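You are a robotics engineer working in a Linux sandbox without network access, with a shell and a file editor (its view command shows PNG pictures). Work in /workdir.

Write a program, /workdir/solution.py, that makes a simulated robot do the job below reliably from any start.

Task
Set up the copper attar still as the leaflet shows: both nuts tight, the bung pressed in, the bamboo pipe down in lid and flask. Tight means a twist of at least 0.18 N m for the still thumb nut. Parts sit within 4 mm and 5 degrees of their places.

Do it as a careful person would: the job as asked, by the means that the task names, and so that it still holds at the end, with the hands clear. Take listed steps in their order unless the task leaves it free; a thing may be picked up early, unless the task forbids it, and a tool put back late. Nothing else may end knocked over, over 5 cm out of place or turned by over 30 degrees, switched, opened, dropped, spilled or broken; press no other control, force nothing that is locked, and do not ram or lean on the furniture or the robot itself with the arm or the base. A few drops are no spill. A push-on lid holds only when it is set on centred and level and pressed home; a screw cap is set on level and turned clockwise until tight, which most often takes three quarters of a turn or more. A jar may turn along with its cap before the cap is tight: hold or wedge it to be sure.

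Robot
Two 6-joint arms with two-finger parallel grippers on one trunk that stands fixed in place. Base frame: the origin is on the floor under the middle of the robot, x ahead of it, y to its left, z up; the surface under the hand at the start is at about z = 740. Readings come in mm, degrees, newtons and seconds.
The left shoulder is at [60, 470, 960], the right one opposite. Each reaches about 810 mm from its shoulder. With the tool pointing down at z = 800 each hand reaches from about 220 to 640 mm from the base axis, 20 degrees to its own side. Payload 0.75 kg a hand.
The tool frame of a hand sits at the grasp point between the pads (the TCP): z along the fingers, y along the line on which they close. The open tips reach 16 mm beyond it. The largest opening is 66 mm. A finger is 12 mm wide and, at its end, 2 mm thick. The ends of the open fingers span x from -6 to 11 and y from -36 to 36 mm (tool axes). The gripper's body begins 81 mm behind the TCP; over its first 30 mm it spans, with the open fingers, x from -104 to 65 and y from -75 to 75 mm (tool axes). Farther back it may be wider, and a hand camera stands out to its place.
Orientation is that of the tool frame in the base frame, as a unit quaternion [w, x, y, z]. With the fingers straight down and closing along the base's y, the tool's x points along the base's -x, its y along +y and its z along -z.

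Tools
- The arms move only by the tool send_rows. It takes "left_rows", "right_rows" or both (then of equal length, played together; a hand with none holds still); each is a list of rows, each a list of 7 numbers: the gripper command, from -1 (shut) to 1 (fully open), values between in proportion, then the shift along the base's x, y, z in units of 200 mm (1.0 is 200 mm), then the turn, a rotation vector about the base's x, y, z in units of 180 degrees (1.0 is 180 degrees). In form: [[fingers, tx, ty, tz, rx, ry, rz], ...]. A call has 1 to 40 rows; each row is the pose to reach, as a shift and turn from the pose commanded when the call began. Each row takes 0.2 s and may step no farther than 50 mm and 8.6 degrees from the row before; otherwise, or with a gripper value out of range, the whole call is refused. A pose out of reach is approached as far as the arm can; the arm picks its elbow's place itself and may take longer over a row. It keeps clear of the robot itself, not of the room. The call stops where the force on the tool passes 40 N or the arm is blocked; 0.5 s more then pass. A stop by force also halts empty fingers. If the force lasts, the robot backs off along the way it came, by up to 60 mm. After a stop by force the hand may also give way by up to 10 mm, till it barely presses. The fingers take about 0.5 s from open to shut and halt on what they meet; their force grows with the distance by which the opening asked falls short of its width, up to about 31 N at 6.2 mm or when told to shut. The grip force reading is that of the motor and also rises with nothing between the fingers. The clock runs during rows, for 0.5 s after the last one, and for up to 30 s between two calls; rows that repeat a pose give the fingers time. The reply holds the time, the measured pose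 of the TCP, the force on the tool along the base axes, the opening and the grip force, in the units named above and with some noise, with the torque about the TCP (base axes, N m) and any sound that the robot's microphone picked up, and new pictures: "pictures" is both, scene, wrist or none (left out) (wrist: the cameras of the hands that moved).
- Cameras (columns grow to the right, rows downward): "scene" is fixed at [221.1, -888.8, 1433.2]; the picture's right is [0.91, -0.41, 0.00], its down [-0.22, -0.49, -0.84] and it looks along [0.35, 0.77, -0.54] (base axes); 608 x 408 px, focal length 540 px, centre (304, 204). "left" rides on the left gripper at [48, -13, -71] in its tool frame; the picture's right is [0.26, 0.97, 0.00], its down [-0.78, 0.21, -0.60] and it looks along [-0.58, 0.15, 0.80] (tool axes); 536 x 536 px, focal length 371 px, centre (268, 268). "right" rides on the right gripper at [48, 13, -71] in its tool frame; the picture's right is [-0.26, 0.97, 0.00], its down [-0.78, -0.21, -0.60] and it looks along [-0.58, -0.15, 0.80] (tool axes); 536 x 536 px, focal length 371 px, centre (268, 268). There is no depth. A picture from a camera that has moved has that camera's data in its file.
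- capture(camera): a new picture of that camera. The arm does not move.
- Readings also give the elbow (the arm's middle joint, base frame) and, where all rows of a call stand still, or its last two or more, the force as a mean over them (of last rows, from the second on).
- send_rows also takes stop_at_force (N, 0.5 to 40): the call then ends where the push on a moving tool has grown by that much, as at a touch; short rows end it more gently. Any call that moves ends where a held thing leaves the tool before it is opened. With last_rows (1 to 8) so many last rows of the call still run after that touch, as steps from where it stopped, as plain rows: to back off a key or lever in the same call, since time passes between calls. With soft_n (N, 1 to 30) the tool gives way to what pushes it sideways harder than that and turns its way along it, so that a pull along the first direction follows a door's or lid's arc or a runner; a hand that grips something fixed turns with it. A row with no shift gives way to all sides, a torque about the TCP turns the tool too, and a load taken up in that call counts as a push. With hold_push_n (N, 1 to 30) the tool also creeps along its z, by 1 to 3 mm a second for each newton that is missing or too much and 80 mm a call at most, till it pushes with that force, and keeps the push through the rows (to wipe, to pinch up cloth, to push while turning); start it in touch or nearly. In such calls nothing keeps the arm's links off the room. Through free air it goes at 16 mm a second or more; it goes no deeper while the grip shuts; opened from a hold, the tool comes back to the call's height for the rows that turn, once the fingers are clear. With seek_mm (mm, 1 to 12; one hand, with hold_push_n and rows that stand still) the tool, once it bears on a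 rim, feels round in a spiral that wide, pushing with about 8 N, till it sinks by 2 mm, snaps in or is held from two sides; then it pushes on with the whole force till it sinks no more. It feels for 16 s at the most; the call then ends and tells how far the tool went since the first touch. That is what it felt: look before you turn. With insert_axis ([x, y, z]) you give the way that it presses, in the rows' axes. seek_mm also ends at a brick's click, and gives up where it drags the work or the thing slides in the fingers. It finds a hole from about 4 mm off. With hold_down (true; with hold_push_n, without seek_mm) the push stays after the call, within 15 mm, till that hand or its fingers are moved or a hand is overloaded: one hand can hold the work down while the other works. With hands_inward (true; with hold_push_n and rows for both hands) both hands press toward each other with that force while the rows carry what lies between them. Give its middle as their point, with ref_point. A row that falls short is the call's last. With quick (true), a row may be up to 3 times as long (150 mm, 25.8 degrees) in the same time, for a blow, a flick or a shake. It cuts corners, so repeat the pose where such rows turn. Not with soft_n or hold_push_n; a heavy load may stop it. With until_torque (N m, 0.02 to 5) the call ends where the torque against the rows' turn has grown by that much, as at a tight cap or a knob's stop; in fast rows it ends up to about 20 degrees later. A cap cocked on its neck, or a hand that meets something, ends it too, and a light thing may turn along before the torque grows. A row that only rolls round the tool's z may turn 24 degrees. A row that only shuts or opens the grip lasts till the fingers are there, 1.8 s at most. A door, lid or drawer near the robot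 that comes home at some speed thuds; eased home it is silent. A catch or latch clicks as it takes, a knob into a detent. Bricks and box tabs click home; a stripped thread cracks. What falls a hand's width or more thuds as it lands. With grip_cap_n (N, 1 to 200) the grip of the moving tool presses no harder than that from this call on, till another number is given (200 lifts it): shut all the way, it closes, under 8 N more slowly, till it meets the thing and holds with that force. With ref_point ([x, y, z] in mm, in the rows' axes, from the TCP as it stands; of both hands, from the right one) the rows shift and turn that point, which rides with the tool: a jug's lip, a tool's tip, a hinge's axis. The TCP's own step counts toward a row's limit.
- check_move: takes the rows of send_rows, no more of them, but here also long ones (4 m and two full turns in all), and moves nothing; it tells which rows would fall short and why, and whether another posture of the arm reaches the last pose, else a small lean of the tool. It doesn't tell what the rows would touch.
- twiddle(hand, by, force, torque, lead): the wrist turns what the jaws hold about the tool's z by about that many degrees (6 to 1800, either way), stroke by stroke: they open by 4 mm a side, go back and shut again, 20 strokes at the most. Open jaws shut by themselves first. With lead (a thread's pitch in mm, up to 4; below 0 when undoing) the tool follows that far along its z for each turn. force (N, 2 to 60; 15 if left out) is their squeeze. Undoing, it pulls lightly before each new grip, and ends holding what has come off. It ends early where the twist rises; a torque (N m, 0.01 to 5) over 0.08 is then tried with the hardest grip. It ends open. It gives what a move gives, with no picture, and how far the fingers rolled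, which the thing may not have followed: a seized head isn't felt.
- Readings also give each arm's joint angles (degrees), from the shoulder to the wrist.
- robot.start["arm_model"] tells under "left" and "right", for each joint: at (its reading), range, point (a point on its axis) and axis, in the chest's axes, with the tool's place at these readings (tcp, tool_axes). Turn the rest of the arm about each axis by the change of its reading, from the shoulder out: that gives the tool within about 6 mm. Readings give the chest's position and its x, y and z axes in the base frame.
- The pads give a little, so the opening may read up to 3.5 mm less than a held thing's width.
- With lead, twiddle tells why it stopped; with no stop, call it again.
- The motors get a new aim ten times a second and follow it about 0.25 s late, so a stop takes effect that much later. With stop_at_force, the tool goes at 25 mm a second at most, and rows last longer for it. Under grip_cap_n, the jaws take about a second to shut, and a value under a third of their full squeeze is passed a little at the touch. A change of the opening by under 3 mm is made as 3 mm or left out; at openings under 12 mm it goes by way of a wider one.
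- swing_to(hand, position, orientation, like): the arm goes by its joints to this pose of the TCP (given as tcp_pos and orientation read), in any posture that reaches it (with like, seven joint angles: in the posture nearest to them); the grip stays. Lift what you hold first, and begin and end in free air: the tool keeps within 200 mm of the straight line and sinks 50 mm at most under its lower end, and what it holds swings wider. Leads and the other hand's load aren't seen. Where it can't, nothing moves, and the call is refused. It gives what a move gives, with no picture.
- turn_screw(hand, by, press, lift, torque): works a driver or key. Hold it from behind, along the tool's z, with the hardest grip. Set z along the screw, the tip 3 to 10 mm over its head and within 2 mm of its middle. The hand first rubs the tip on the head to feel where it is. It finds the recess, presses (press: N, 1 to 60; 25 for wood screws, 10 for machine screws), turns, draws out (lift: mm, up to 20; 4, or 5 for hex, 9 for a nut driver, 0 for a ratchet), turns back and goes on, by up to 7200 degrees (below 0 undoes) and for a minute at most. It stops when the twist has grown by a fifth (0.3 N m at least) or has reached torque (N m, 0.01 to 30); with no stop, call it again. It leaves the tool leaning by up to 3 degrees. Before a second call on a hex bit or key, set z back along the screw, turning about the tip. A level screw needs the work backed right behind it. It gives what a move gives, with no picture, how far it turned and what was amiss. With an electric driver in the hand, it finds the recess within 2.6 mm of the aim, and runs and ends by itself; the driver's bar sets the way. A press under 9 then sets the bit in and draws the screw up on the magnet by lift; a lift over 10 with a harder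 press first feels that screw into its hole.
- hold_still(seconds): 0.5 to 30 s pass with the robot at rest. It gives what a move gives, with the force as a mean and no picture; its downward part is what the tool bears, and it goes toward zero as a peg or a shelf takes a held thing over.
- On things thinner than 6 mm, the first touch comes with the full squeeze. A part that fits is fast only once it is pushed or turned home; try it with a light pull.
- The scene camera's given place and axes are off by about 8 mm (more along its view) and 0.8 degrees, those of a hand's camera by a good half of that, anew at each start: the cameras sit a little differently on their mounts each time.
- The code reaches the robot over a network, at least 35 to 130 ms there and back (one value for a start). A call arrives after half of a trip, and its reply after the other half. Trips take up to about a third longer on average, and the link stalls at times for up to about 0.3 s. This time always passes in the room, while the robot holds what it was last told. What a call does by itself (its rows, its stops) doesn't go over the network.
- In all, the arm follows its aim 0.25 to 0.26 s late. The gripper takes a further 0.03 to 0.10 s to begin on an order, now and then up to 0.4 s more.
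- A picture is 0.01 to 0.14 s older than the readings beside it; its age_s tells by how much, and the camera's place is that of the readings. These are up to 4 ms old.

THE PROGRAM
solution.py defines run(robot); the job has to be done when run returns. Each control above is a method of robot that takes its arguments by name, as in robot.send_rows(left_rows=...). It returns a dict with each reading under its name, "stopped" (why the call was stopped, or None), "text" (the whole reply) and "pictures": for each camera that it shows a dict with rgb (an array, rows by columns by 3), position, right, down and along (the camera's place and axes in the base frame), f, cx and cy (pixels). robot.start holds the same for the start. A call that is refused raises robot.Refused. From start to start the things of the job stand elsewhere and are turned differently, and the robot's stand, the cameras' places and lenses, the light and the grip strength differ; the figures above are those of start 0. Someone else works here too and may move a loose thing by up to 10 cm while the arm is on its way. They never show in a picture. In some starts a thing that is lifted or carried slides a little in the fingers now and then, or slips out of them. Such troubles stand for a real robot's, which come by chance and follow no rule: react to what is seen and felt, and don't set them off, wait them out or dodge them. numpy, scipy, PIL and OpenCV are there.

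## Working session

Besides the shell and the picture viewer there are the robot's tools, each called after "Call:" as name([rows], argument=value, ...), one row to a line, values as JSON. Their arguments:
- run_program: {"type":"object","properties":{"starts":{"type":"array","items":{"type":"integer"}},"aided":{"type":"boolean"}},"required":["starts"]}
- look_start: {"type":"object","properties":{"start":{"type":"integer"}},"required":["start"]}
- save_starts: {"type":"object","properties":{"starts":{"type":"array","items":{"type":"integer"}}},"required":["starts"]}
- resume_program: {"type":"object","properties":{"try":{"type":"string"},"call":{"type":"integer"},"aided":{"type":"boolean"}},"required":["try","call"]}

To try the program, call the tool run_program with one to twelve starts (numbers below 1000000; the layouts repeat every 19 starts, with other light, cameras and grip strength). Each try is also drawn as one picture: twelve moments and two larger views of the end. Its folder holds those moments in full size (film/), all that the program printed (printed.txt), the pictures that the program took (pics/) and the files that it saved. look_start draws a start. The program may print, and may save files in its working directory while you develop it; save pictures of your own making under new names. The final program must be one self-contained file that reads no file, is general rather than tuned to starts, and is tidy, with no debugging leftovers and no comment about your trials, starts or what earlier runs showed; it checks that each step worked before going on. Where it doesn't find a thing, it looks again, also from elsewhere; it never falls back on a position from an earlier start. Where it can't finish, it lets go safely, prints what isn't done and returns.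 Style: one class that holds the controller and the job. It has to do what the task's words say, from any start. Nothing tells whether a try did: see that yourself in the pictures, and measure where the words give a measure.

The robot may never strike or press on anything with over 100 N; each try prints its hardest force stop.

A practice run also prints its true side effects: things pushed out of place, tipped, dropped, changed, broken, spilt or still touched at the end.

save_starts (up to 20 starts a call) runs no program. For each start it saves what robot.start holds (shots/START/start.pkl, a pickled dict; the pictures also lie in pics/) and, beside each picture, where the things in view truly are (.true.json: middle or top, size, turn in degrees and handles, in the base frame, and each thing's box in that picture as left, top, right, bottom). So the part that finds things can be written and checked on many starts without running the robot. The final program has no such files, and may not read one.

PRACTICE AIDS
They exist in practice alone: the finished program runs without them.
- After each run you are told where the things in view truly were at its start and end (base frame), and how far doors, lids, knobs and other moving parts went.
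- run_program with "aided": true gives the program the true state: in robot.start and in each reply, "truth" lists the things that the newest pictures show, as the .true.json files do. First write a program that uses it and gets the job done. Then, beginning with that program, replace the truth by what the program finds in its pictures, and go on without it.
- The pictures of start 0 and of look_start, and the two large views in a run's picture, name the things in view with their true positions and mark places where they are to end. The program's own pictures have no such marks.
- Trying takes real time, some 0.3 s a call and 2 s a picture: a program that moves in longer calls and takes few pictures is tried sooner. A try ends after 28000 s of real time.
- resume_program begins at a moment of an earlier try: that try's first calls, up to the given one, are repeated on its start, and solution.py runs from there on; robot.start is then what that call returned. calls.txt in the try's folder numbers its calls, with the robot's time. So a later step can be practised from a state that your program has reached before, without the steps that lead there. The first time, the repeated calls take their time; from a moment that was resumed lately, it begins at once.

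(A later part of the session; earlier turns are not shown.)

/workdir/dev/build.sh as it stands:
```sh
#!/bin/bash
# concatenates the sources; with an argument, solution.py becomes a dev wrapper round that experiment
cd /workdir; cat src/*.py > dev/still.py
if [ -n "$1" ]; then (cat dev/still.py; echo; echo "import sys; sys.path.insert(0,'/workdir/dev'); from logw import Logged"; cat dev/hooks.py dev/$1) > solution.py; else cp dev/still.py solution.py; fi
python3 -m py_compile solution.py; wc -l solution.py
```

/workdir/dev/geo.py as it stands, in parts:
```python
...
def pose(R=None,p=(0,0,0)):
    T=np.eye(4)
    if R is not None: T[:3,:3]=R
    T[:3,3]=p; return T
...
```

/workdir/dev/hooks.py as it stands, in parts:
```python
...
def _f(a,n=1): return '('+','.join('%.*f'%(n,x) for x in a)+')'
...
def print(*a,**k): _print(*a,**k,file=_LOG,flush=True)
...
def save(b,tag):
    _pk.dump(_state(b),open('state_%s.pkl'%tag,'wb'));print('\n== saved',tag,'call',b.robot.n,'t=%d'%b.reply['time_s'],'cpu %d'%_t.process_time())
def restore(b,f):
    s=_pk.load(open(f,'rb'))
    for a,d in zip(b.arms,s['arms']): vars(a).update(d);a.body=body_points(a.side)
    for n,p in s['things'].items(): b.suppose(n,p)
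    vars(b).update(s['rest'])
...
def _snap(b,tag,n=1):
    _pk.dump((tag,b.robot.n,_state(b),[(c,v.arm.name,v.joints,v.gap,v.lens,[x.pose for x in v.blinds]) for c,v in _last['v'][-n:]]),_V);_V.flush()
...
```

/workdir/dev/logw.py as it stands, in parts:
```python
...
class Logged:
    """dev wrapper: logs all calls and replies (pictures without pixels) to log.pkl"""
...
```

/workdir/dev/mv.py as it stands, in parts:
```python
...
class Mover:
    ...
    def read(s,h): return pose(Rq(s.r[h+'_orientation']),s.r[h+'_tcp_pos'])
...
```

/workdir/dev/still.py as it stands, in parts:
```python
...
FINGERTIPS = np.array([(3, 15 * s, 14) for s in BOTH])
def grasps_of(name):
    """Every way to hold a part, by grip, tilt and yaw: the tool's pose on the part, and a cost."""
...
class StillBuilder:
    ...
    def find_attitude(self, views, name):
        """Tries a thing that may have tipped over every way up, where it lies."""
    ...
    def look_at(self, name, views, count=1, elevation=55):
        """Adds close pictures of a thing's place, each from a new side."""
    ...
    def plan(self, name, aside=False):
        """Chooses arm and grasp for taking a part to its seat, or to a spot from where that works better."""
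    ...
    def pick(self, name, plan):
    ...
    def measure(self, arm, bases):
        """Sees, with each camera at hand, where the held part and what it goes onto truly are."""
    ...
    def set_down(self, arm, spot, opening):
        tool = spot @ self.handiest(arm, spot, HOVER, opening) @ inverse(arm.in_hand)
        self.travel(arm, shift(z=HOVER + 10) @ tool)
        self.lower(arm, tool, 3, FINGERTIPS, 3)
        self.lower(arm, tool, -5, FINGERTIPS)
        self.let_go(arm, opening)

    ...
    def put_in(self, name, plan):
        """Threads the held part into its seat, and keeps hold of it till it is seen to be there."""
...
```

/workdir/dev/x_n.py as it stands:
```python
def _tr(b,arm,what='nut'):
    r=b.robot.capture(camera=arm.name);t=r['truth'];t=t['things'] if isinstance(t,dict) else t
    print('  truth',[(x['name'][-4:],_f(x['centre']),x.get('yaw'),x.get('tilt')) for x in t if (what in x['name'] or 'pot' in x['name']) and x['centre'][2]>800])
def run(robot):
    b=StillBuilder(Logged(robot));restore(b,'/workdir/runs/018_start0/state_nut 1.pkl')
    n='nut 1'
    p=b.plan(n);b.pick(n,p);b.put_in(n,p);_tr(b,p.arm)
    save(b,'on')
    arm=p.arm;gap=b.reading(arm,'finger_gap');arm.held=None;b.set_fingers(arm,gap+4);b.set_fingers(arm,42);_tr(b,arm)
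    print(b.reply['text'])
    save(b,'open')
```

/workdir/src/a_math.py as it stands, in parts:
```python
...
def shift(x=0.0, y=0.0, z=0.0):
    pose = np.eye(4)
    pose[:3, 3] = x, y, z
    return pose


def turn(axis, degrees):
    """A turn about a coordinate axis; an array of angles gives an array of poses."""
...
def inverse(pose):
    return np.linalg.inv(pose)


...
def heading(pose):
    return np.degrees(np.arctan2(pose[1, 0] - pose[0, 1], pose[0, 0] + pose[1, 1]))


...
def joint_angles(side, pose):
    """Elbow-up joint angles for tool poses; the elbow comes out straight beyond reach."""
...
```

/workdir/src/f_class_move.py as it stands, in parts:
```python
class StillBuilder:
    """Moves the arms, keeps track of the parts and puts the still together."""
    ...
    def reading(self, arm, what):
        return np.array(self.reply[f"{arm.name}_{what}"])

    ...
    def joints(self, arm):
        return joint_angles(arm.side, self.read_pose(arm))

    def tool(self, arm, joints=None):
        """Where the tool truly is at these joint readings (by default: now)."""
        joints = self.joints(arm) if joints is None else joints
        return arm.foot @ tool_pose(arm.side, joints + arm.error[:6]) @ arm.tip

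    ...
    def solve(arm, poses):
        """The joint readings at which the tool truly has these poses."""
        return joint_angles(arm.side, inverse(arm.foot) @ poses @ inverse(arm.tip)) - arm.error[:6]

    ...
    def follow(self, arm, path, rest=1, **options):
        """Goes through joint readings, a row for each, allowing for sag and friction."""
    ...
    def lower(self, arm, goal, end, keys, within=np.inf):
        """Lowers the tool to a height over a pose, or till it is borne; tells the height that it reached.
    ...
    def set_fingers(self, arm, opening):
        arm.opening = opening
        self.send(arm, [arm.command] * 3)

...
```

Call:
resume_program(try="018_start0", call=395, aided=true)

```text
start 0: the program crashed; ended at 714 s after 18 calls; force stops 0; side effects: st nut1 is still touched; picture: runs/021_start0/film.png
truly, at the start (base frame, mm): clay stove middle [548.0, 5.0, 787.0], turned -93.0 degrees; spirit burner middle [315.0, 437.0, 757.0], turned -21.0 degrees; still pot middle [592.0, 264.0, 800.0], turned -90.0 degrees; steam sieve middle [640.0, 437.0, 785.0], turned 104.0 degrees; petal basket middle [467.0, 431.0, 770.0], turned -102.0 degrees; sealing ring middle [360.0, 85.0, 744.0], turned -90.0 degrees; still lid middle [355.0, 260.0, 766.0], turned -5.0 degrees; cooling tub middle [542.0, -304.0, 772.0], turned -97.0 degrees; receiver flask middle [711.0, -442.0, 802.0], turned -157.0 degrees; bamboo pipe middle [424.0, -362.0, 811.0], turned -87.0 degrees; still thumb nut middle [387.0, -152.0, 748.0], turned 92.0 degrees; still thumb nut middle [366.0, -94.0, 748.0], turned 32.0 degrees; cork bung middle [392.0, -216.0, 752.0], turned -98.0 degrees; nut holder middle [342.0, -46.0, 750.0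], turned -105.0 degrees; pipe holder middle [424.0, -362.0, 782.0], turned -87.0 degrees
truly, at the end (base frame, mm): clay stove middle [548.0, 5.0, 787.0], turned -93.0 degrees; still pot middle [554.0, 87.0, 855.0], turned -93.0 degrees; sealing ring middle [553.0, 89.0, 893.0], turned -128.0 degrees; still lid middle [555.0, 88.0, 923.0], turned 87.0 degrees; cooling tub middle [542.0, -304.0, 772.0], turned -97.0 degrees; receiver flask middle [711.0, -442.0, 802.0], turned -157.0 degrees; bamboo pipe middle [424.0, -362.0, 811.0], turned -87.0 degrees; still thumb nut middle [386.0, -152.0, 790.0], turned 93.0 degrees; still thumb nut middle [366.0, -94.0, 748.0], turned 32.0 degrees; cork bung middle [392.0, -216.0, 752.0], turned -98.0 degrees; nut holder middle [342.0, -46.0, 750.0], turned -105.0 degrees; pipe holder middle [424.0, -362.0, 782.0], turned -87.0 degrees; leaflet middle [816.0, -60.0, 873.0], turned -81.0 degrees
Traceback (most recent call last):
  File "solution.py", line 1539, in run
    p=b.plan(n);b.pick(n,p);b.put_in(n,p);_tr(b,p.arm)
                            ~~~~~~~~^^^^^
  File "solution.py", line 1453, in put_in
    spin = self.handiest(arm, shift(z=place.short) @ self.seat_pose(name), hover, plan.hold.opening)
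  File "solution.py", line 1426, in handiest
    raise RuntimeError(f"the {arm.held} sits too awkwardly in the fingers")
RuntimeError: the nut 1 sits too awkwardly in the fingers
```

```bash
cd /workdir; cat runs/021_start0/dev.txt; tail -1 runs/021_start0/calls.txt; cat runs/021_start0/printed.txt | tail
```

```text
 plan nut 1 right cost 9.0 tilt 15 w 25.5 at (393,-144,741) lean 20 via(270,48)
  confirm#5 0.59 34.0/2.3 16.8/0.9 10.1/1.1 7.5/0.2 6.2/0.8 |  confirm#11 0.64 3.7/1.7 0.8/1.3 0.9/1.9 -1.2/0.9 |  gap 24.5
413 713.8 s send_rows
  File "solution.py", line 1539, in run
    p=b.plan(n);b.pick(n,p);b.put_in(n,p);_tr(b,p.arm)
                            ~~~~~~~~^^^^^
  File "solution.py", line 1453, in put_in
    spin = self.handiest(arm, shift(z=place.short) @ self.seat_pose(name), hover, plan.hold.opening)
  File "solution.py", line 1426, in handiest
    raise RuntimeError(f"the {arm.held} sits too awkwardly in the fingers")
RuntimeError: the nut 1 sits too awkwardly in the fingers
```

```bash
cd /workdir/dev; export OMP_NUM_THREADS=1; python3 - <<'E'
s=open('x_n.py').read()
s=s.replace("    p=b.plan(n);b.pick(n,p);b.put_in(n,p);_tr(b,p.arm)\n","""    for k in range(2):
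        V=b.look_at(n,[],2,40);print('att',b.find_attitude(V,n));_snap(b,'att',2)
        p=b.plan(n);b.pick(n,p)
        if p.spot is None: break
        b.measure(p.arm,[]);b.set_down(p.arm,p.spot,p.hold.opening)
    save(b,'held')
    b.put_in(n,p);_tr(b,p.arm)
""")
open('x_n.py','w').write(s)
E
./build.sh x_n.py
```

```text
1549 solution.py
```

Call:
resume_program(try="018_start0", call=395, aided=true)

```text
start 0: the program ran to its end; ended at 841 s after 97 calls; force stops 0; side effects: none; picture: runs/022_start0/film.png
truly, at the start (base frame, mm): clay stove middle [548.0, 5.0, 787.0], turned -93.0 degrees; spirit burner middle [315.0, 437.0, 757.0], turned -21.0 degrees; still pot middle [592.0, 264.0, 800.0], turned -90.0 degrees; steam sieve middle [640.0, 437.0, 785.0], turned 104.0 degrees; petal basket middle [467.0, 431.0, 770.0], turned -102.0 degrees; sealing ring middle [360.0, 85.0, 744.0], turned -90.0 degrees; still lid middle [355.0, 260.0, 766.0], turned -5.0 degrees; cooling tub middle [542.0, -304.0, 772.0], turned -97.0 degrees; receiver flask middle [711.0, -442.0, 802.0], turned -157.0 degrees; bamboo pipe middle [424.0, -362.0, 811.0], turned -87.0 degrees; still thumb nut middle [387.0, -152.0, 748.0], turned 92.0 degrees; still thumb nut middle [366.0, -94.0, 748.0], turned 32.0 degrees; cork bung middle [392.0, -216.0, 752.0], turned -98.0 degrees; nut holder middle [342.0, -46.0, 750.0], turned -105.0 degrees; pipe holder middle [424.0, -362.0, 782.0], turned -87.0 degrees
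truly, at the end (base frame, mm): clay stove middle [548.0, 5.0, 787.0], turned -93.0 degrees; still pot middle [554.0, 87.0, 855.0], turned -93.0 degrees; sealing ring middle [554.0, 89.0, 893.0], turned -128.0 degrees; still lid middle [556.0, 88.0, 923.0], turned 87.0 degrees; cooling tub middle [542.0, -304.0, 772.0], turned -97.0 degrees; receiver flask middle [711.0, -442.0, 802.0], turned -157.0 degrees; bamboo pipe middle [424.0, -362.0, 811.0], turned -87.0 degrees; still thumb nut middle [481.0, 91.0, 914.0], turned -98.0 degrees; still thumb nut middle [366.0, -94.0, 748.0], turned 32.0 degrees; cork bung middle [392.0, -216.0, 752.0], turned -98.0 degrees; nut holder middle [342.0, -46.0, 750.0], turned -105.0 degrees; leaflet middle [816.0, -60.0, 873.0], turned -81.0 degrees
```

```bash
cd /workdir; cat runs/022_start0/dev.txt; tail -1 runs/022_start0/calls.txt
```

```text
att 0.9499116087212728
 plan nut 1 right cost 8.9 tilt 5 w 25.5 at (388,-147,740) lean 0 via(270,48)
  confirm#9 0.93 33.1/0.4 17.0/1.2 10.4/0.5 7.6/0.8 6.2/0.8 |  confirm#15 0.92 1.6/1.2 -0.7/0.9 -1.0/0.3 |  gap 24.8
  fits [0.83, 0.85]  hold#22 (-0.0,0.2,-2.9,-0.9,0.8,0.6)
 24.4/1.7 10.4/1.3 4.9/2.1 1.1/3.0 | 0.1/2.3 0.1/2.2!1 -0.1/1.8!2 0.1/0.7!4 |att 0.9590210586226523
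 plan nut 1 left cost 2.9 tilt 5 w 25.5 at (271,48,740) lean 0 
  confirm#44 0.93 33.1/2.1 17.1/0.9 10.2/1.2 5.7/1.8 |  confirm#49 0.92 2.9/2.4 0.6/1.3 0.6/1.2 -0.4/1.7 -0.4/1.2 -0.2/1.7 -0.2/1.7 -0.4/1.3 -0.5/1.1 |  gap 24.8

== saved held call 61 t=790 cpu 14
  base 0.73  fits [0.9, 0.9]  hold#69 (1.0,-0.0,-0.6,0.3,0.4,-0.1)
 29.8/0.1 28.0/0.6 23.4/1.0 |  base 0.73  fits [0.89, 0.85]  hold#74 (0.9,-0.0,-0.7,0.3,0.5,-0.1)
 20.7/1.1 20.6/1.1 20.1/1.2 20.1/1.2 19.7/0.7 16.7/1.3 16.7/1.1 16.7/1.1 16.9/1.6 17.2/1.4 17.0/0.3 | 15.4/1.9 10.9/1.5 6.5/1.3 6.4/1.6 6.3/1.7!2 6.2/1.9!3 |  base 0.68  fits [0.93, 0.9]  hold#93 (0.8,-0.0,-0.9,0.3,0.5,-0.1)
  misfit 1.4 z6.5 t1.2
  truth [(' pot', '(554.0,87.0,855.0)', -93.0, 0), (' nut', '(481.0,91.0,914.0)', -98.0, 0)]

== saved on call 94 t=835 cpu 18
  truth [(' pot', '(554.0,87.0,855.0)', -93.0, 0), (' nut', '(481.0,91.0,914.0)', -98.0, 0)]
time_s: 841.0
left_tcp_pos: [475.7, 89.9, 929.0]
left_orientation: [0.02, 0.992, -0.111, 0.059]
left_wrist_force: [-2.7, 3.7, -1.9]
left_mean force: [-3.13, 2.99, -1.09]
left_torque: [-0.07, -0.04, -0.01]
left_finger_gap: 41.9
left_finger_force: 0.0
left_joint angles: [43.2, 40.6, 0.0, 53.5, -2.3, 79.0, -149.3]
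left_elbow: [234.9, 304.9, 1149.3]
right_tcp_pos: [328.0, 18.0, 1046.7]
right_orientation: [0.416, -0.265, 0.862, 0.114]
right_wrist_force: [-2.4, -7.3, -1.6]
right_mean force: [-2.26, -6.5, -1.13]
right_torque: [-0.13, 0.01, -0.08]
right_finger_gap: 66.0
right_finger_force: 0.1
right_joint angles: [71.3, 14.7, 0.0, 87.4, -45.0, 43.6, 60.9]
right_elbow: [103.1, -342.9, 1234.9]
left joints allow a turn about the tool's z of: [20.0, -320.0]
chest position: [-0.2, -0.1, 960.1]
chest axes: [[1.0, 0.0, 0.0], [0.0, 1.0, 0.0], [0.0, 0.0, 1.0]]

== saved open call 97 t=841 cpu 18
492 841.1 s capture
```

```bash
cd /workdir/dev; export OMP_NUM_THREADS=1; python3 - <<'E'
s=open('x_n.py').read()
s=s[:s.index('def run')]+'''def run(robot):
    b=StillBuilder(Logged(robot));restore(b,'/workdir/runs/022_start0/state_open.pkl')
    n='nut 1';arm=b.arms[0]
    G,own=grasps_of(n);at=shift(*b.things[n].pose[:3,3])
    P=at@G[0,14];q=b.solve(arm,P)
    k=np.argmin(abs(q[:,5]+130));print(q[k],q[k-1])
    a0=heading(b.tool(arm)@inverse(P[k]));print(a0,b.joints(arm))
    g=G[0,14,k]
    def arc(a,z,step=15): return b.solve(arm,at@turn(Z,np.linspace(a,z,2+int(abs(z-a)/step))[1:])@g)
    cur=-((-a0)%360)
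    for s in range(7):
        arm.opening=42;b.follow(arm,arc(cur,0))
        b.lower(arm,at@g,0,FINGERTIPS,1.0)
        b.set_fingers(arm,29);b.set_fingers(arm,0)
        print(' gap',b.reading(arm,'finger_gap'))
        for j in range(3):
            try: b.follow(arm,arc(-90*j,-90*j-90,7.5),until_torque=0.3)
            except RuntimeError as e:
                print(e);print(b.reply['text']);_tr(b,arm);save(b,'stop');return
            print(s,j,b.reading(arm,'torque'),b.reading(arm,'wrist_force'),b.reading(arm,'tcp_pos'),_f(b.joints(arm)-joint_angles(1,arm.command)))
        cur=-270
        b.set_fingers(arm,30);_tr(b,arm)
        at=shift(z=-1)@at
'''
open('x_n2.py','w').write(s)
E
./build.sh x_n2.py
```

```text
1558 solution.py
```

Call:
resume_program(try="022_start0", call=492, aided=true)

```text
start 0: the program ran to its end; ended at 1045 s after 97 calls; force stops 0; side effects: none; picture: runs/023_start0/film.png
truly, at the start (base frame, mm): clay stove middle [548.0, 5.0, 787.0], turned -93.0 degrees; spirit burner middle [315.0, 437.0, 757.0], turned -21.0 degrees; still pot middle [592.0, 264.0, 800.0], turned -90.0 degrees; steam sieve middle [640.0, 437.0, 785.0], turned 104.0 degrees; petal basket middle [467.0, 431.0, 770.0], turned -102.0 degrees; sealing ring middle [360.0, 85.0, 744.0], turned -90.0 degrees; still lid middle [355.0, 260.0, 766.0], turned -5.0 degrees; cooling tub middle [542.0, -304.0, 772.0], turned -97.0 degrees; receiver flask middle [711.0, -442.0, 802.0], turned -157.0 degrees; bamboo pipe middle [424.0, -362.0, 811.0], turned -87.0 degrees; still thumb nut middle [387.0, -152.0, 748.0], turned 92.0 degrees; still thumb nut middle [366.0, -94.0, 748.0], turned 32.0 degrees; cork bung middle [392.0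, -216.0, 752.0], turned -98.0 degrees; nut holder middle [342.0, -46.0, 750.0], turned -105.0 degrees; pipe holder middle [424.0, -362.0, 782.0], turned -87.0 degrees
truly, at the end (base frame, mm): clay stove middle [548.0, 5.0, 787.0], turned -93.0 degrees; still pot middle [550.0, 88.0, 855.0], turned -94.0 degrees; sealing ring middle [550.0, 90.0, 893.0], turned -129.0 degrees; still lid middle [551.0, 89.0, 923.0], turned 86.0 degrees; cooling tub middle [542.0, -304.0, 772.0], turned -97.0 degrees; receiver flask middle [711.0, -442.0, 802.0], turned -157.0 degrees; bamboo pipe middle [424.0, -362.0, 811.0], turned -87.0 degrees; still thumb nut middle [477.0, 93.0, 909.0], turned 165.0 degrees; still thumb nut middle [366.0, -94.0, 748.0], turned 32.0 degrees; cork bung middle [392.0, -216.0, 752.0], turned -98.0 degrees; nut holder middle [342.0, -46.0, 750.0], turned -105.0 degrees; leaflet middle [816.0, -60.0, 873.0], turned -81.0 degrees
```

```bash
cd /workdir; cat runs/023_start0/dev.txt | grep -v '^right\|^chest'; tail -1 runs/023_start0/calls.txt
```

```text
[ -42.15991905   48.0291494    39.48747256    0.61568653   91.26079201 -131.967956  ] [ -42.13088564   48.1836206    39.19670969    0.6360997    91.38195696 -121.93746881]
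77.51413337209343 [-43.20883871  40.49435322  53.71652488   2.25503874  79.00496802 149.26136687]
 0.2/1.8 8.2/1.3 7.5/1.7 2.4/0.9!1 3.9/1.1 3.9/1.6 3.8/1.8 3.8/1.8 1.3/0.1 -0.6/0.3 | gap 24.5
0 0 [-0.03  0.01  0.1 ] [ 4.7 -5.1 -1.9] [483.7  89.2 931.6] (-0.1,1.2,1.6,0.1,-0.5,-0.6)
0 1 [0.06 0.06 0.09] [ 16.1 -13.9  -2.8] [478.9  85.9 930.1] (0.1,2.4,1.8,0.3,-0.9,-0.4)
0 2 [-0.09 -0.11  0.15] [-3.1  3.1 -9.4] [474.6  90.  932.7] (0.1,2.1,1.8,0.0,-0.4,-0.6)
  truth [(' pot', '(549.0,89.0,855.0)', -94.0, 0), (' nut', '(476.0,94.0,913.0)', -12.0, 0)]
 5.5/2.2 2.6/1.3 1.4/0.4 1.4/0.3 0.9/0.9 -6.1/0.5 | gap 24.5
1 0 [-0.04 -0.03  0.14] [-8.9  9.  -6.1] [485.2  90.9 929.9] (0.2,1.0,1.5,-0.0,-0.2,-0.6)
1 1 [ 0.05 -0.05  0.13] [ 11.  -11.4  -4.7] [479.3  85.2 924.8] (0.1,3.2,0.6,0.3,0.1,-0.5)
1 2 [ 0.09 -0.02  0.1 ] [ 15.  -13.3  -3.6] [476.5  88.3 926. ] (0.1,2.8,1.1,0.1,-0.3,-0.4)
  truth [(' pot', '(548.0,88.0,855.0)', -93.0, 0), (' nut', '(476.0,92.0,912.0)', 76.0, 0)]
 5.2/1.2 4.8/0.4 1.7/0.5 1.7/0.7 -3.1/0.4 | gap 24.2
2 0 [-0.1  -0.13  0.13] [-13.4  12.1  -7.9] [484.3  90.4 930.3] (0.2,1.0,1.4,-0.1,0.1,-0.5)
2 1 [ 0.11 -0.11  0.08] [ 12.7 -11.1  -3.5] [478.3  85.7 924.6] (0.2,2.7,1.4,0.3,-0.1,-0.3)
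2 2 [0.04 0.03 0.1 ] [11.3 -9.3 -3.1] [476.1  88.7 926.2] (0.1,2.7,1.0,0.3,-0.0,-0.4)
  truth [(' pot', '(549.0,88.0,855.0)', -93.0, 0), (' nut', '(476.0,92.0,912.0)', 165.0, 0)]
 5.5/0.3 -0.4/1.2 -0.6/1.2 -0.6/1.2 -0.2/1.9 -0.2/0.4 | gap 24.2
3 0 [ 0.01 -0.11  0.12] [-10.    9.3  -7. ] [484.2  88.3 929.4] (0.1,0.7,1.9,0.1,-0.2,-0.4)
3 1 [0.08 0.22 0.15] [ 15.8 -13.8  -0.9] [480.8  84.  926. ] (0.3,2.5,1.3,0.1,-0.4,-0.5)
3 2 [0.05 0.12 0.1 ] [ 14.7 -13.6  -2. ] [477.4  87.  925.9] (0.1,2.5,1.4,0.1,-0.5,-0.4)
  truth [(' pot', '(552.0,88.0,855.0)', -93.0, 0), (' nut', '(479.0,91.0,911.0)', -105.0, 0)]
 7.6/1.9!3 | gap 24.2
4 0 [-0.12 -0.09  0.07] [-13.5  11.9  -6.8] [483.7  88.7 930. ] (-0.1,0.9,1.3,0.0,0.5,-0.6)
4 1 [0.05 0.08 0.12] [ 12.5 -10.7  -0.2] [482.4  85.9 929.5] (0.5,2.2,1.0,0.2,-0.1,-0.4)
4 2 [0.11 0.12 0.14] [ 13.5 -12.4   0.4] [478.9  88.5 929.4] (0.3,1.9,1.6,0.2,-0.6,-0.4)
  truth [(' pot', '(553.0,88.0,855.0)', -93.0, 0), (' nut', '(481.0,92.0,910.0)', -15.0, 0)]
 3.8/1.2 3.1/0.5 -0.1/0.4 | gap 24.2
5 0 [-0.09 -0.14  0.1 ] [-12.7  11.5  -6.9] [484.3  89.8 927.5] (0.2,0.6,2.1,-0.0,-0.4,-0.5)
5 1 [-0.09 -0.2   0.12] [ 9.  -6.2 -4.9] [480.4  84.2 924.8] (0.3,2.7,0.8,0.1,-0.1,-0.6)
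5 2 [-0.05 -0.19  0.1 ] [ 12.6 -11.8  -3.4] [477.7  87.5 924.2] (0.2,2.9,0.5,0.2,0.1,-0.7)
  truth [(' pot', '(552.0,88.0,855.0)', -93.0, 0), (' nut', '(479.0,92.0,909.0)', 75.0, 0)]
 7.5/0.8!1 2.2/0.4 -1.7/0.4 | gap 24.2
6 0 [-0.1  -0.01  0.12] [-10.1  10.6  -6.9] [484.6  90.5 926.5] (0.2,0.7,1.9,-0.2,-0.2,-0.5)
6 1 [0.08 0.13 0.12] [ 15.4 -15.   -2.2] [479.5  85.  921.8] (0.2,2.3,1.9,0.1,-0.8,-0.7)
6 2 [-0.1  -0.1   0.07] [-2.9  2.3 -8.2] [475.7  89.1 923.1] (0.2,2.4,1.4,0.1,-0.1,-0.1)
  truth [(' pot', '(550.0,88.0,855.0)', -94.0, 0), (' nut', '(477.0,93.0,909.0)', 165.0, 0)]
589 1044.9 s capture
```

```bash
cd /workdir/dev; export OMP_NUM_THREADS=1; python3 - <<'E'
s=open('x_n.py').read()
s=s[:s.index('def run')]+'''def run(robot):
    b=StillBuilder(Logged(robot));restore(b,'/workdir/runs/022_start0/state_open.pkl')
    n='nut 1';arm=b.arms[0]
    G,own=grasps_of(n);at=shift(*b.things[n].pose[:3,3])
    P=at@G[0,14];q=b.solve(arm,P)
    k=np.argmin(abs(q[:,5]+150))
    a0=heading(b.tool(arm)@inverse(P[k]))
    g=G[0,14,k]@shift(2.5)
    def arc(a,z,step=15): return b.solve(arm,shift(z=10)@at@turn(Z,np.linspace(a,z,2+int(abs(z-a)/step))[1:])@g)
    def roll(by,step=8,**k): b.follow(arm,arm.aim+np.outer(np.linspace(0,by,2+int(abs(by)/step))[1:],np.eye(6)[5]),**k)
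    arm.opening=42;b.follow(arm,arc(-((-a0)%360),0))
    b.lower(arm,at@g,0,FINGERTIPS,0.7)
    for s in range(12):
        print(' off',_f(b.tool(arm)[:3,3]-(at@g)[:3,3]))
        b.set_fingers(arm,29);b.set_fingers(arm,0)
        if s==7: save(b,'s7')
        for j in range(1 if s<7 else 10):
            try: roll(300 if s<7 else 30,7.5 if s<7 else 4,until_torque=0.35)
            except RuntimeError as e:
                print(e);print(b.reply['text']);_tr(b,arm);save(b,'stop');return
            print(s,j,b.reading(arm,'torque'),b.reading(arm,'wrist_force'),b.reading(arm,'tcp_pos'),_f(b.joints(arm)-joint_angles(1,arm.command)),b.reading(arm,'finger_gap'))
        b.set_fingers(arm,36);_tr(b,arm)
        roll(-300)
'''
open('x_n2.py','w').write(s)
E
./build.sh x_n2.py
```

```text
1558 solution.py
```

Call:
resume_program(try="022_start0", call=492, aided=true)

```text
start 0: the program ran to its end; ended at 1134 s after 120 calls; force stops 0; side effects: st nut1 is still touched; picture: runs/024_start0/film.png
truly, at the start (base frame, mm): clay stove middle [548.0, 5.0, 787.0], turned -93.0 degrees; spirit burner middle [315.0, 437.0, 757.0], turned -21.0 degrees; still pot middle [592.0, 264.0, 800.0], turned -90.0 degrees; steam sieve middle [640.0, 437.0, 785.0], turned 104.0 degrees; petal basket middle [467.0, 431.0, 770.0], turned -102.0 degrees; sealing ring middle [360.0, 85.0, 744.0], turned -90.0 degrees; still lid middle [355.0, 260.0, 766.0], turned -5.0 degrees; cooling tub middle [542.0, -304.0, 772.0], turned -97.0 degrees; receiver flask middle [711.0, -442.0, 802.0], turned -157.0 degrees; bamboo pipe middle [424.0, -362.0, 811.0], turned -87.0 degrees; still thumb nut middle [387.0, -152.0, 748.0], turned 92.0 degrees; still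 thumb nut middle [366.0, -94.0, 748.0], turned 32.0 degrees; cork bung middle [392.0, -216.0, 752.0], turned -98.0 degrees; nut holder middle [342.0, -46.0, 750.0], turned -105.0 degrees; pipe holder middle [424.0, -362.0, 782.0], turned -87.0 degrees
truly, at the end (base frame, mm): clay stove middle [548.0, 5.0, 787.0], turned -93.0 degrees; still pot middle [551.0, 86.0, 856.0], turned -92.0 degrees; petal basket middle [551.0, 83.0, 850.0], turned 123.0 degrees; sealing ring middle [550.0, 85.0, 896.0], turned -127.0 degrees; still lid middle [539.0, 78.0, 941.0], turned 87.0 degrees; cooling tub middle [542.0, -304.0, 772.0], turned -97.0 degrees; receiver flask middle [711.0, -442.0, 802.0], turned -157.0 degrees; bamboo pipe middle [424.0, -362.0, 811.0], turned -87.0 degrees; still thumb nut middle [477.0, 85.0, 906.0], turned -110.0 degrees; still thumb nut middle [366.0, -94.0, 748.0], turned 32.0 degrees; cork bung middle [392.0, -216.0, 752.0], turned -98.0 degrees; nut holder middle [342.0, -46.0, 750.0], turned -105.0 degrees; leaflet middle [816.0, -60.0, 873.0], turned -81.0 degrees
```

```bash
cd /workdir; cat runs/024_start0/dev.txt | grep -v '^right\|^chest'; tail -1 runs/024_start0/calls.txt
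```

```text
 7.1/2.1 4.0/0.6 2.0/1.2 2.0/0.6 -1.2/1.0 4.7/1.1 5.1/1.5 3.0/1.9!2 3.0/1.6!1 3.0/1.6 -0.8/0.9 | off (-0.7,0.6,-0.8)
0 0 [0.19 0.23 0.1 ] [ 7.8 -7.6  7.8] [480.8  88.6 928.5] (-0.2,0.6,1.4,-0.1,-0.3,-0.3) 24.8
  truth [(' pot', '(555.0,88.0,855.0)', -93.0, 0), (' nut', '(482.0,91.0,913.0)', -37.0, 0)]
 off (-0.2,1.0,-0.6)
1 0 [ 0.06 -0.04  0.11] [-9.1  6.5 -0.3] [480.8  88.8 930. ] (-0.2,0.6,1.0,-0.0,0.2,-0.3) 24.8
  truth [(' pot', '(555.0,88.0,855.0)', -93.0, 0), (' nut', '(482.0,92.0,912.0)', 24.0, 0)]
 off (-0.5,0.2,-0.6)
2 0 [-0.13 -0.1   0.14] [-4.   3.4  0.1] [483.5  90.6 926.2] (0.1,1.0,1.0,0.1,-0.2,-0.6) 24.5
  truth [(' pot', '(555.0,89.0,855.0)', -94.0, 0), (' nut', '(482.0,94.0,912.0)', 88.0, 0)]
 off (1.1,2.6,-4.1)
3 0 [0.27 0.02 0.11] [10.1 -9.9  4.6] [484.2  91.3 924.5] (0.2,0.8,1.6,0.1,-0.7,-0.6) 24.2
  truth [(' pot', '(555.0,89.0,855.0)', -94.0, 0), (' nut', '(482.0,94.0,911.0)', 152.0, 0)]
 off (1.7,2.7,-0.8)
4 0 [0.03 0.16 0.13] [-1.7  1.5  0.7] [483.7  91.6 926. ] (0.1,0.9,1.3,0.2,-0.3,-0.5) 24.2
  truth [(' pot', '(554.0,90.0,855.0)', -95.0, 0), (' nut', '(481.0,95.0,910.0)', -146.0, 0)]
 off (2.4,2.4,-3.8)
5 0 [0.18 0.   0.1 ] [ 6.3 -6.5  3.4] [483.3  90.9 925.4] (0.1,0.9,1.3,0.2,-0.3,-0.5) 24.2
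  truth [(' pot', '(555.0,89.0,855.0)', -94.0, 0), (' nut', '(482.0,94.0,909.0)', -85.0, 0)]
 off (1.8,1.1,-3.1)
6 0 [-0.1  -0.17  0.11] [-12.1  11.9  -1.2] [483.   91.8 924.7] (0.1,1.0,1.2,0.2,-0.1,-0.5) 24.2
  truth [(' pot', '(553.0,90.0,855.0)', -95.0, 0), (' nut', '(480.0,96.0,908.0)', -24.0, 0)]
 off (0.8,3.3,-3.2)

== saved s7 call 79 t=1036 cpu 2
7 0 [ 0.11 -0.13  0.14] [ 1.2 -2.2  0.1] [480.9  89.  926.1] (-0.1,1.0,1.0,-0.2,0.1,-0.4) 24.2
7 1 [ 0.08 -0.01  0.14] [ 0.5 -1.9 -0.6] [480.6  88.9 926.1] (-0.1,0.8,1.3,-0.3,-0.2,-0.5) 24.2
7 2 [-0.11 -0.08  0.15] [-13.2  12.1   0. ] [480.2  89.9 926.1] (-0.1,1.0,0.9,-0.1,0.4,-0.4) 24.2
7 3 [0.21 0.16 0.11] [-0.5 -0.7  0.6] [480.3  90.8 926. ] (-0.1,0.8,1.5,0.1,0.2,-0.8) 24.2
7 4 [0.23 0.17 0.12] [ 7.6 -8.1  6.5] [480.6  90.8 925.7] (-0.1,1.2,0.8,0.2,0.7,-0.8) 24.2
7 5 [ 0.1  -0.26  0.12] [-13.   11.1   0. ] [481.8  91.3 925.8] (-0.1,1.2,0.7,0.3,0.5,-0.7) 24.2
7 6 [ 0.09 -0.09  0.13] [ 5.2 -5.2  0.5] [482.9  91.  925.6] (-0.0,1.1,0.8,0.3,0.2,-0.6) 24.2
7 7 [-0.17 -0.19  0.14] [-7.5  7.5  0.4] [483.8  91.  925.6] (0.0,1.0,1.2,0.4,-0.3,-0.6) 24.2
7 8 [0.21 0.13 0.16] [ 2.6 -0.8  1. ] [483.2  91.8 925.5] (0.0,0.9,1.3,0.3,-0.1,-0.4) 24.2
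7 9 [-0.15 -0.19  0.12] [-10.4   9.4  -0.9] [483.   90.8 925.3] (0.0,0.7,1.7,0.2,-0.6,-0.6) 24.2
  truth [(' pot', '(553.0,89.0,855.0)', -94.0, 0), (' nut', '(480.0,95.0,907.0)', 37.0, 0)]
 off (1.9,1.4,-3.1)
8 0 [-0.03 -0.17  0.16] [-2.3  1.  -0.2] [481.5  89.5 926.1] (-0.1,0.9,1.3,0.0,-0.2,-0.3) 24.2
8 1 [ 0.08 -0.01  0.11] [ 0.9 -2.8 -0.1] [480.9  88.7 926.1] (-0.1,0.8,1.5,-0.2,-0.4,-0.3) 24.2
8 2 [-0.11 -0.1   0.1 ] [-13.8  11.1   0. ] [480.6  90.1 925.9] (-0.1,0.9,1.3,-0.1,0.1,-0.6) 24.2
8 3 [0.22 0.22 0.14] [ 8.1 -8.   6.9] [480.7  90.2 925.7] (-0.1,1.2,0.8,-0.0,0.6,-0.4) 24.2
8 4 [0.3  0.11 0.13] [ 6.8 -7.8  7.3] [481.2  91.2 925.6] (-0.1,1.0,1.1,0.1,0.4,-0.5) 24.2
8 5 [0.25 0.13 0.14] [ 8.8 -8.2  6.3] [482.1  91.3 925.5] (-0.0,0.9,1.3,0.2,0.0,-0.4) 24.2
8 6 [0.13 0.11 0.15] [ 0.5 -0.6  0.7] [483.1  91.9 925.6] (0.0,0.9,1.2,0.4,-0.0,-0.5) 24.2
8 7 [0.1  0.21 0.13] [11.  -8.1  5.7] [483.9  91.6 925.4] (0.1,0.8,1.5,0.4,-0.4,-0.6) 24.2
8 8 [0.27 0.09 0.14] [ 7.8 -7.5  3.7] [483.9  91.8 925.4] (0.1,1.0,1.2,0.3,-0.2,-0.5) 24.2
8 9 [0.06 0.03 0.17] [ 2.1 -1.  -0.9] [483.6  91.6 925.3] (0.1,0.9,1.3,0.2,-0.3,-0.5) 24.2
  truth [(' pot', '(553.0,89.0,855.0)', -95.0, 0), (' nut', '(481.0,95.0,907.0)', 97.0, 0)]
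 off (1.8,2.1,-2.6)
9 0 [-0.11 -0.24  0.14] [-11.4   9.5  -1.2] [481.5  90.8 924.7] (0.0,1.0,1.3,-0.1,0.0,-0.5) 24.2
9 1 [-0.15 -0.13  0.13] [-9.2  7.6 -0.3] [481.6  90.5 924.6] (-0.0,1.1,1.2,-0.0,0.0,-0.5) 24.2
9 2 [0.17 0.23 0.18] [ 9.7 -9.8  5. ] [481.5  90.6 923.5] (-0.1,1.4,0.8,0.1,0.3,-0.8) 24.2
9 3 [0.12 0.01 0.14] [ 3.4 -4.   0.9] [480.6  90.2 923.3] (-0.2,1.2,1.2,0.1,0.2,-0.7) 24.2
9 4 [ 0.02 -0.09  0.14] [-3.9  2.5  1. ] [481.3  91.1 923.1] (-0.1,1.2,1.1,0.2,0.2,-0.5) 24.2
9 5 [0.2  0.11 0.15] [ 2.3 -3.6  0.8] [482.6  92.  923.9] (0.1,1.2,1.1,0.1,0.2,-0.5) 24.2
9 6 [-0.11 -0.11  0.08] [-5.2  5.5 -0.1] [483.3  92.5 923. ] (0.1,1.1,1.4,0.3,-0.1,-0.6) 24.2
the left arm stopped: stopped in row 8 (left hand): the held thing left the tool; the commanded pose is now the measured one
time_s: 1133.5
left_tcp_pos: [487.6, 95.3, 923.9]
left_orientation: [0.003, 0.896, 0.443, 0.009]
left_wrist_force: [2.1, -1.4, 0.4]
left_torque: [-0.07, -0.05, -0.04]
left_finger_gap: 0.0
left_finger_force: 23.3
left_joint angles: [41.5, 49.3, 0.0, 38.2, -0.9, 91.8, -85.9]
left_elbow: [259.0, 293.0, 1111.0]
left joints allow a turn about the tool's z of: [90.0, -260.0]
stopped in row 8 (left hand): the held thing left the tool; the commanded pose is now the measured one
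  truth [(' pot', '(551.0,86.0,856.0)', -92.0, 4), (' nut', '(477.0,85.0,906.0)', -110.0, 4)]

== saved stop call 120 t=1133 cpu 2
612 1133.6 s capture
```

```bash
cd /workdir; ls runs/024_start0/pics | tail -4; python3 - <<'E'
from PIL import Image
import glob
f=sorted(glob.glob('/workdir/runs/024_start0/pics/*.png'))
ims=[Image.open(x) for x in (f[-4],f[-2],f[-1])]
m=Image.new('RGB',(536*3,536))
for i,x in enumerate(ims): m.paste(x,(536*i,0))
m.save('/workdir/v/m.png')
E
```

```text
655_left.json
655_left.png
668_left.json
668_left.png
```

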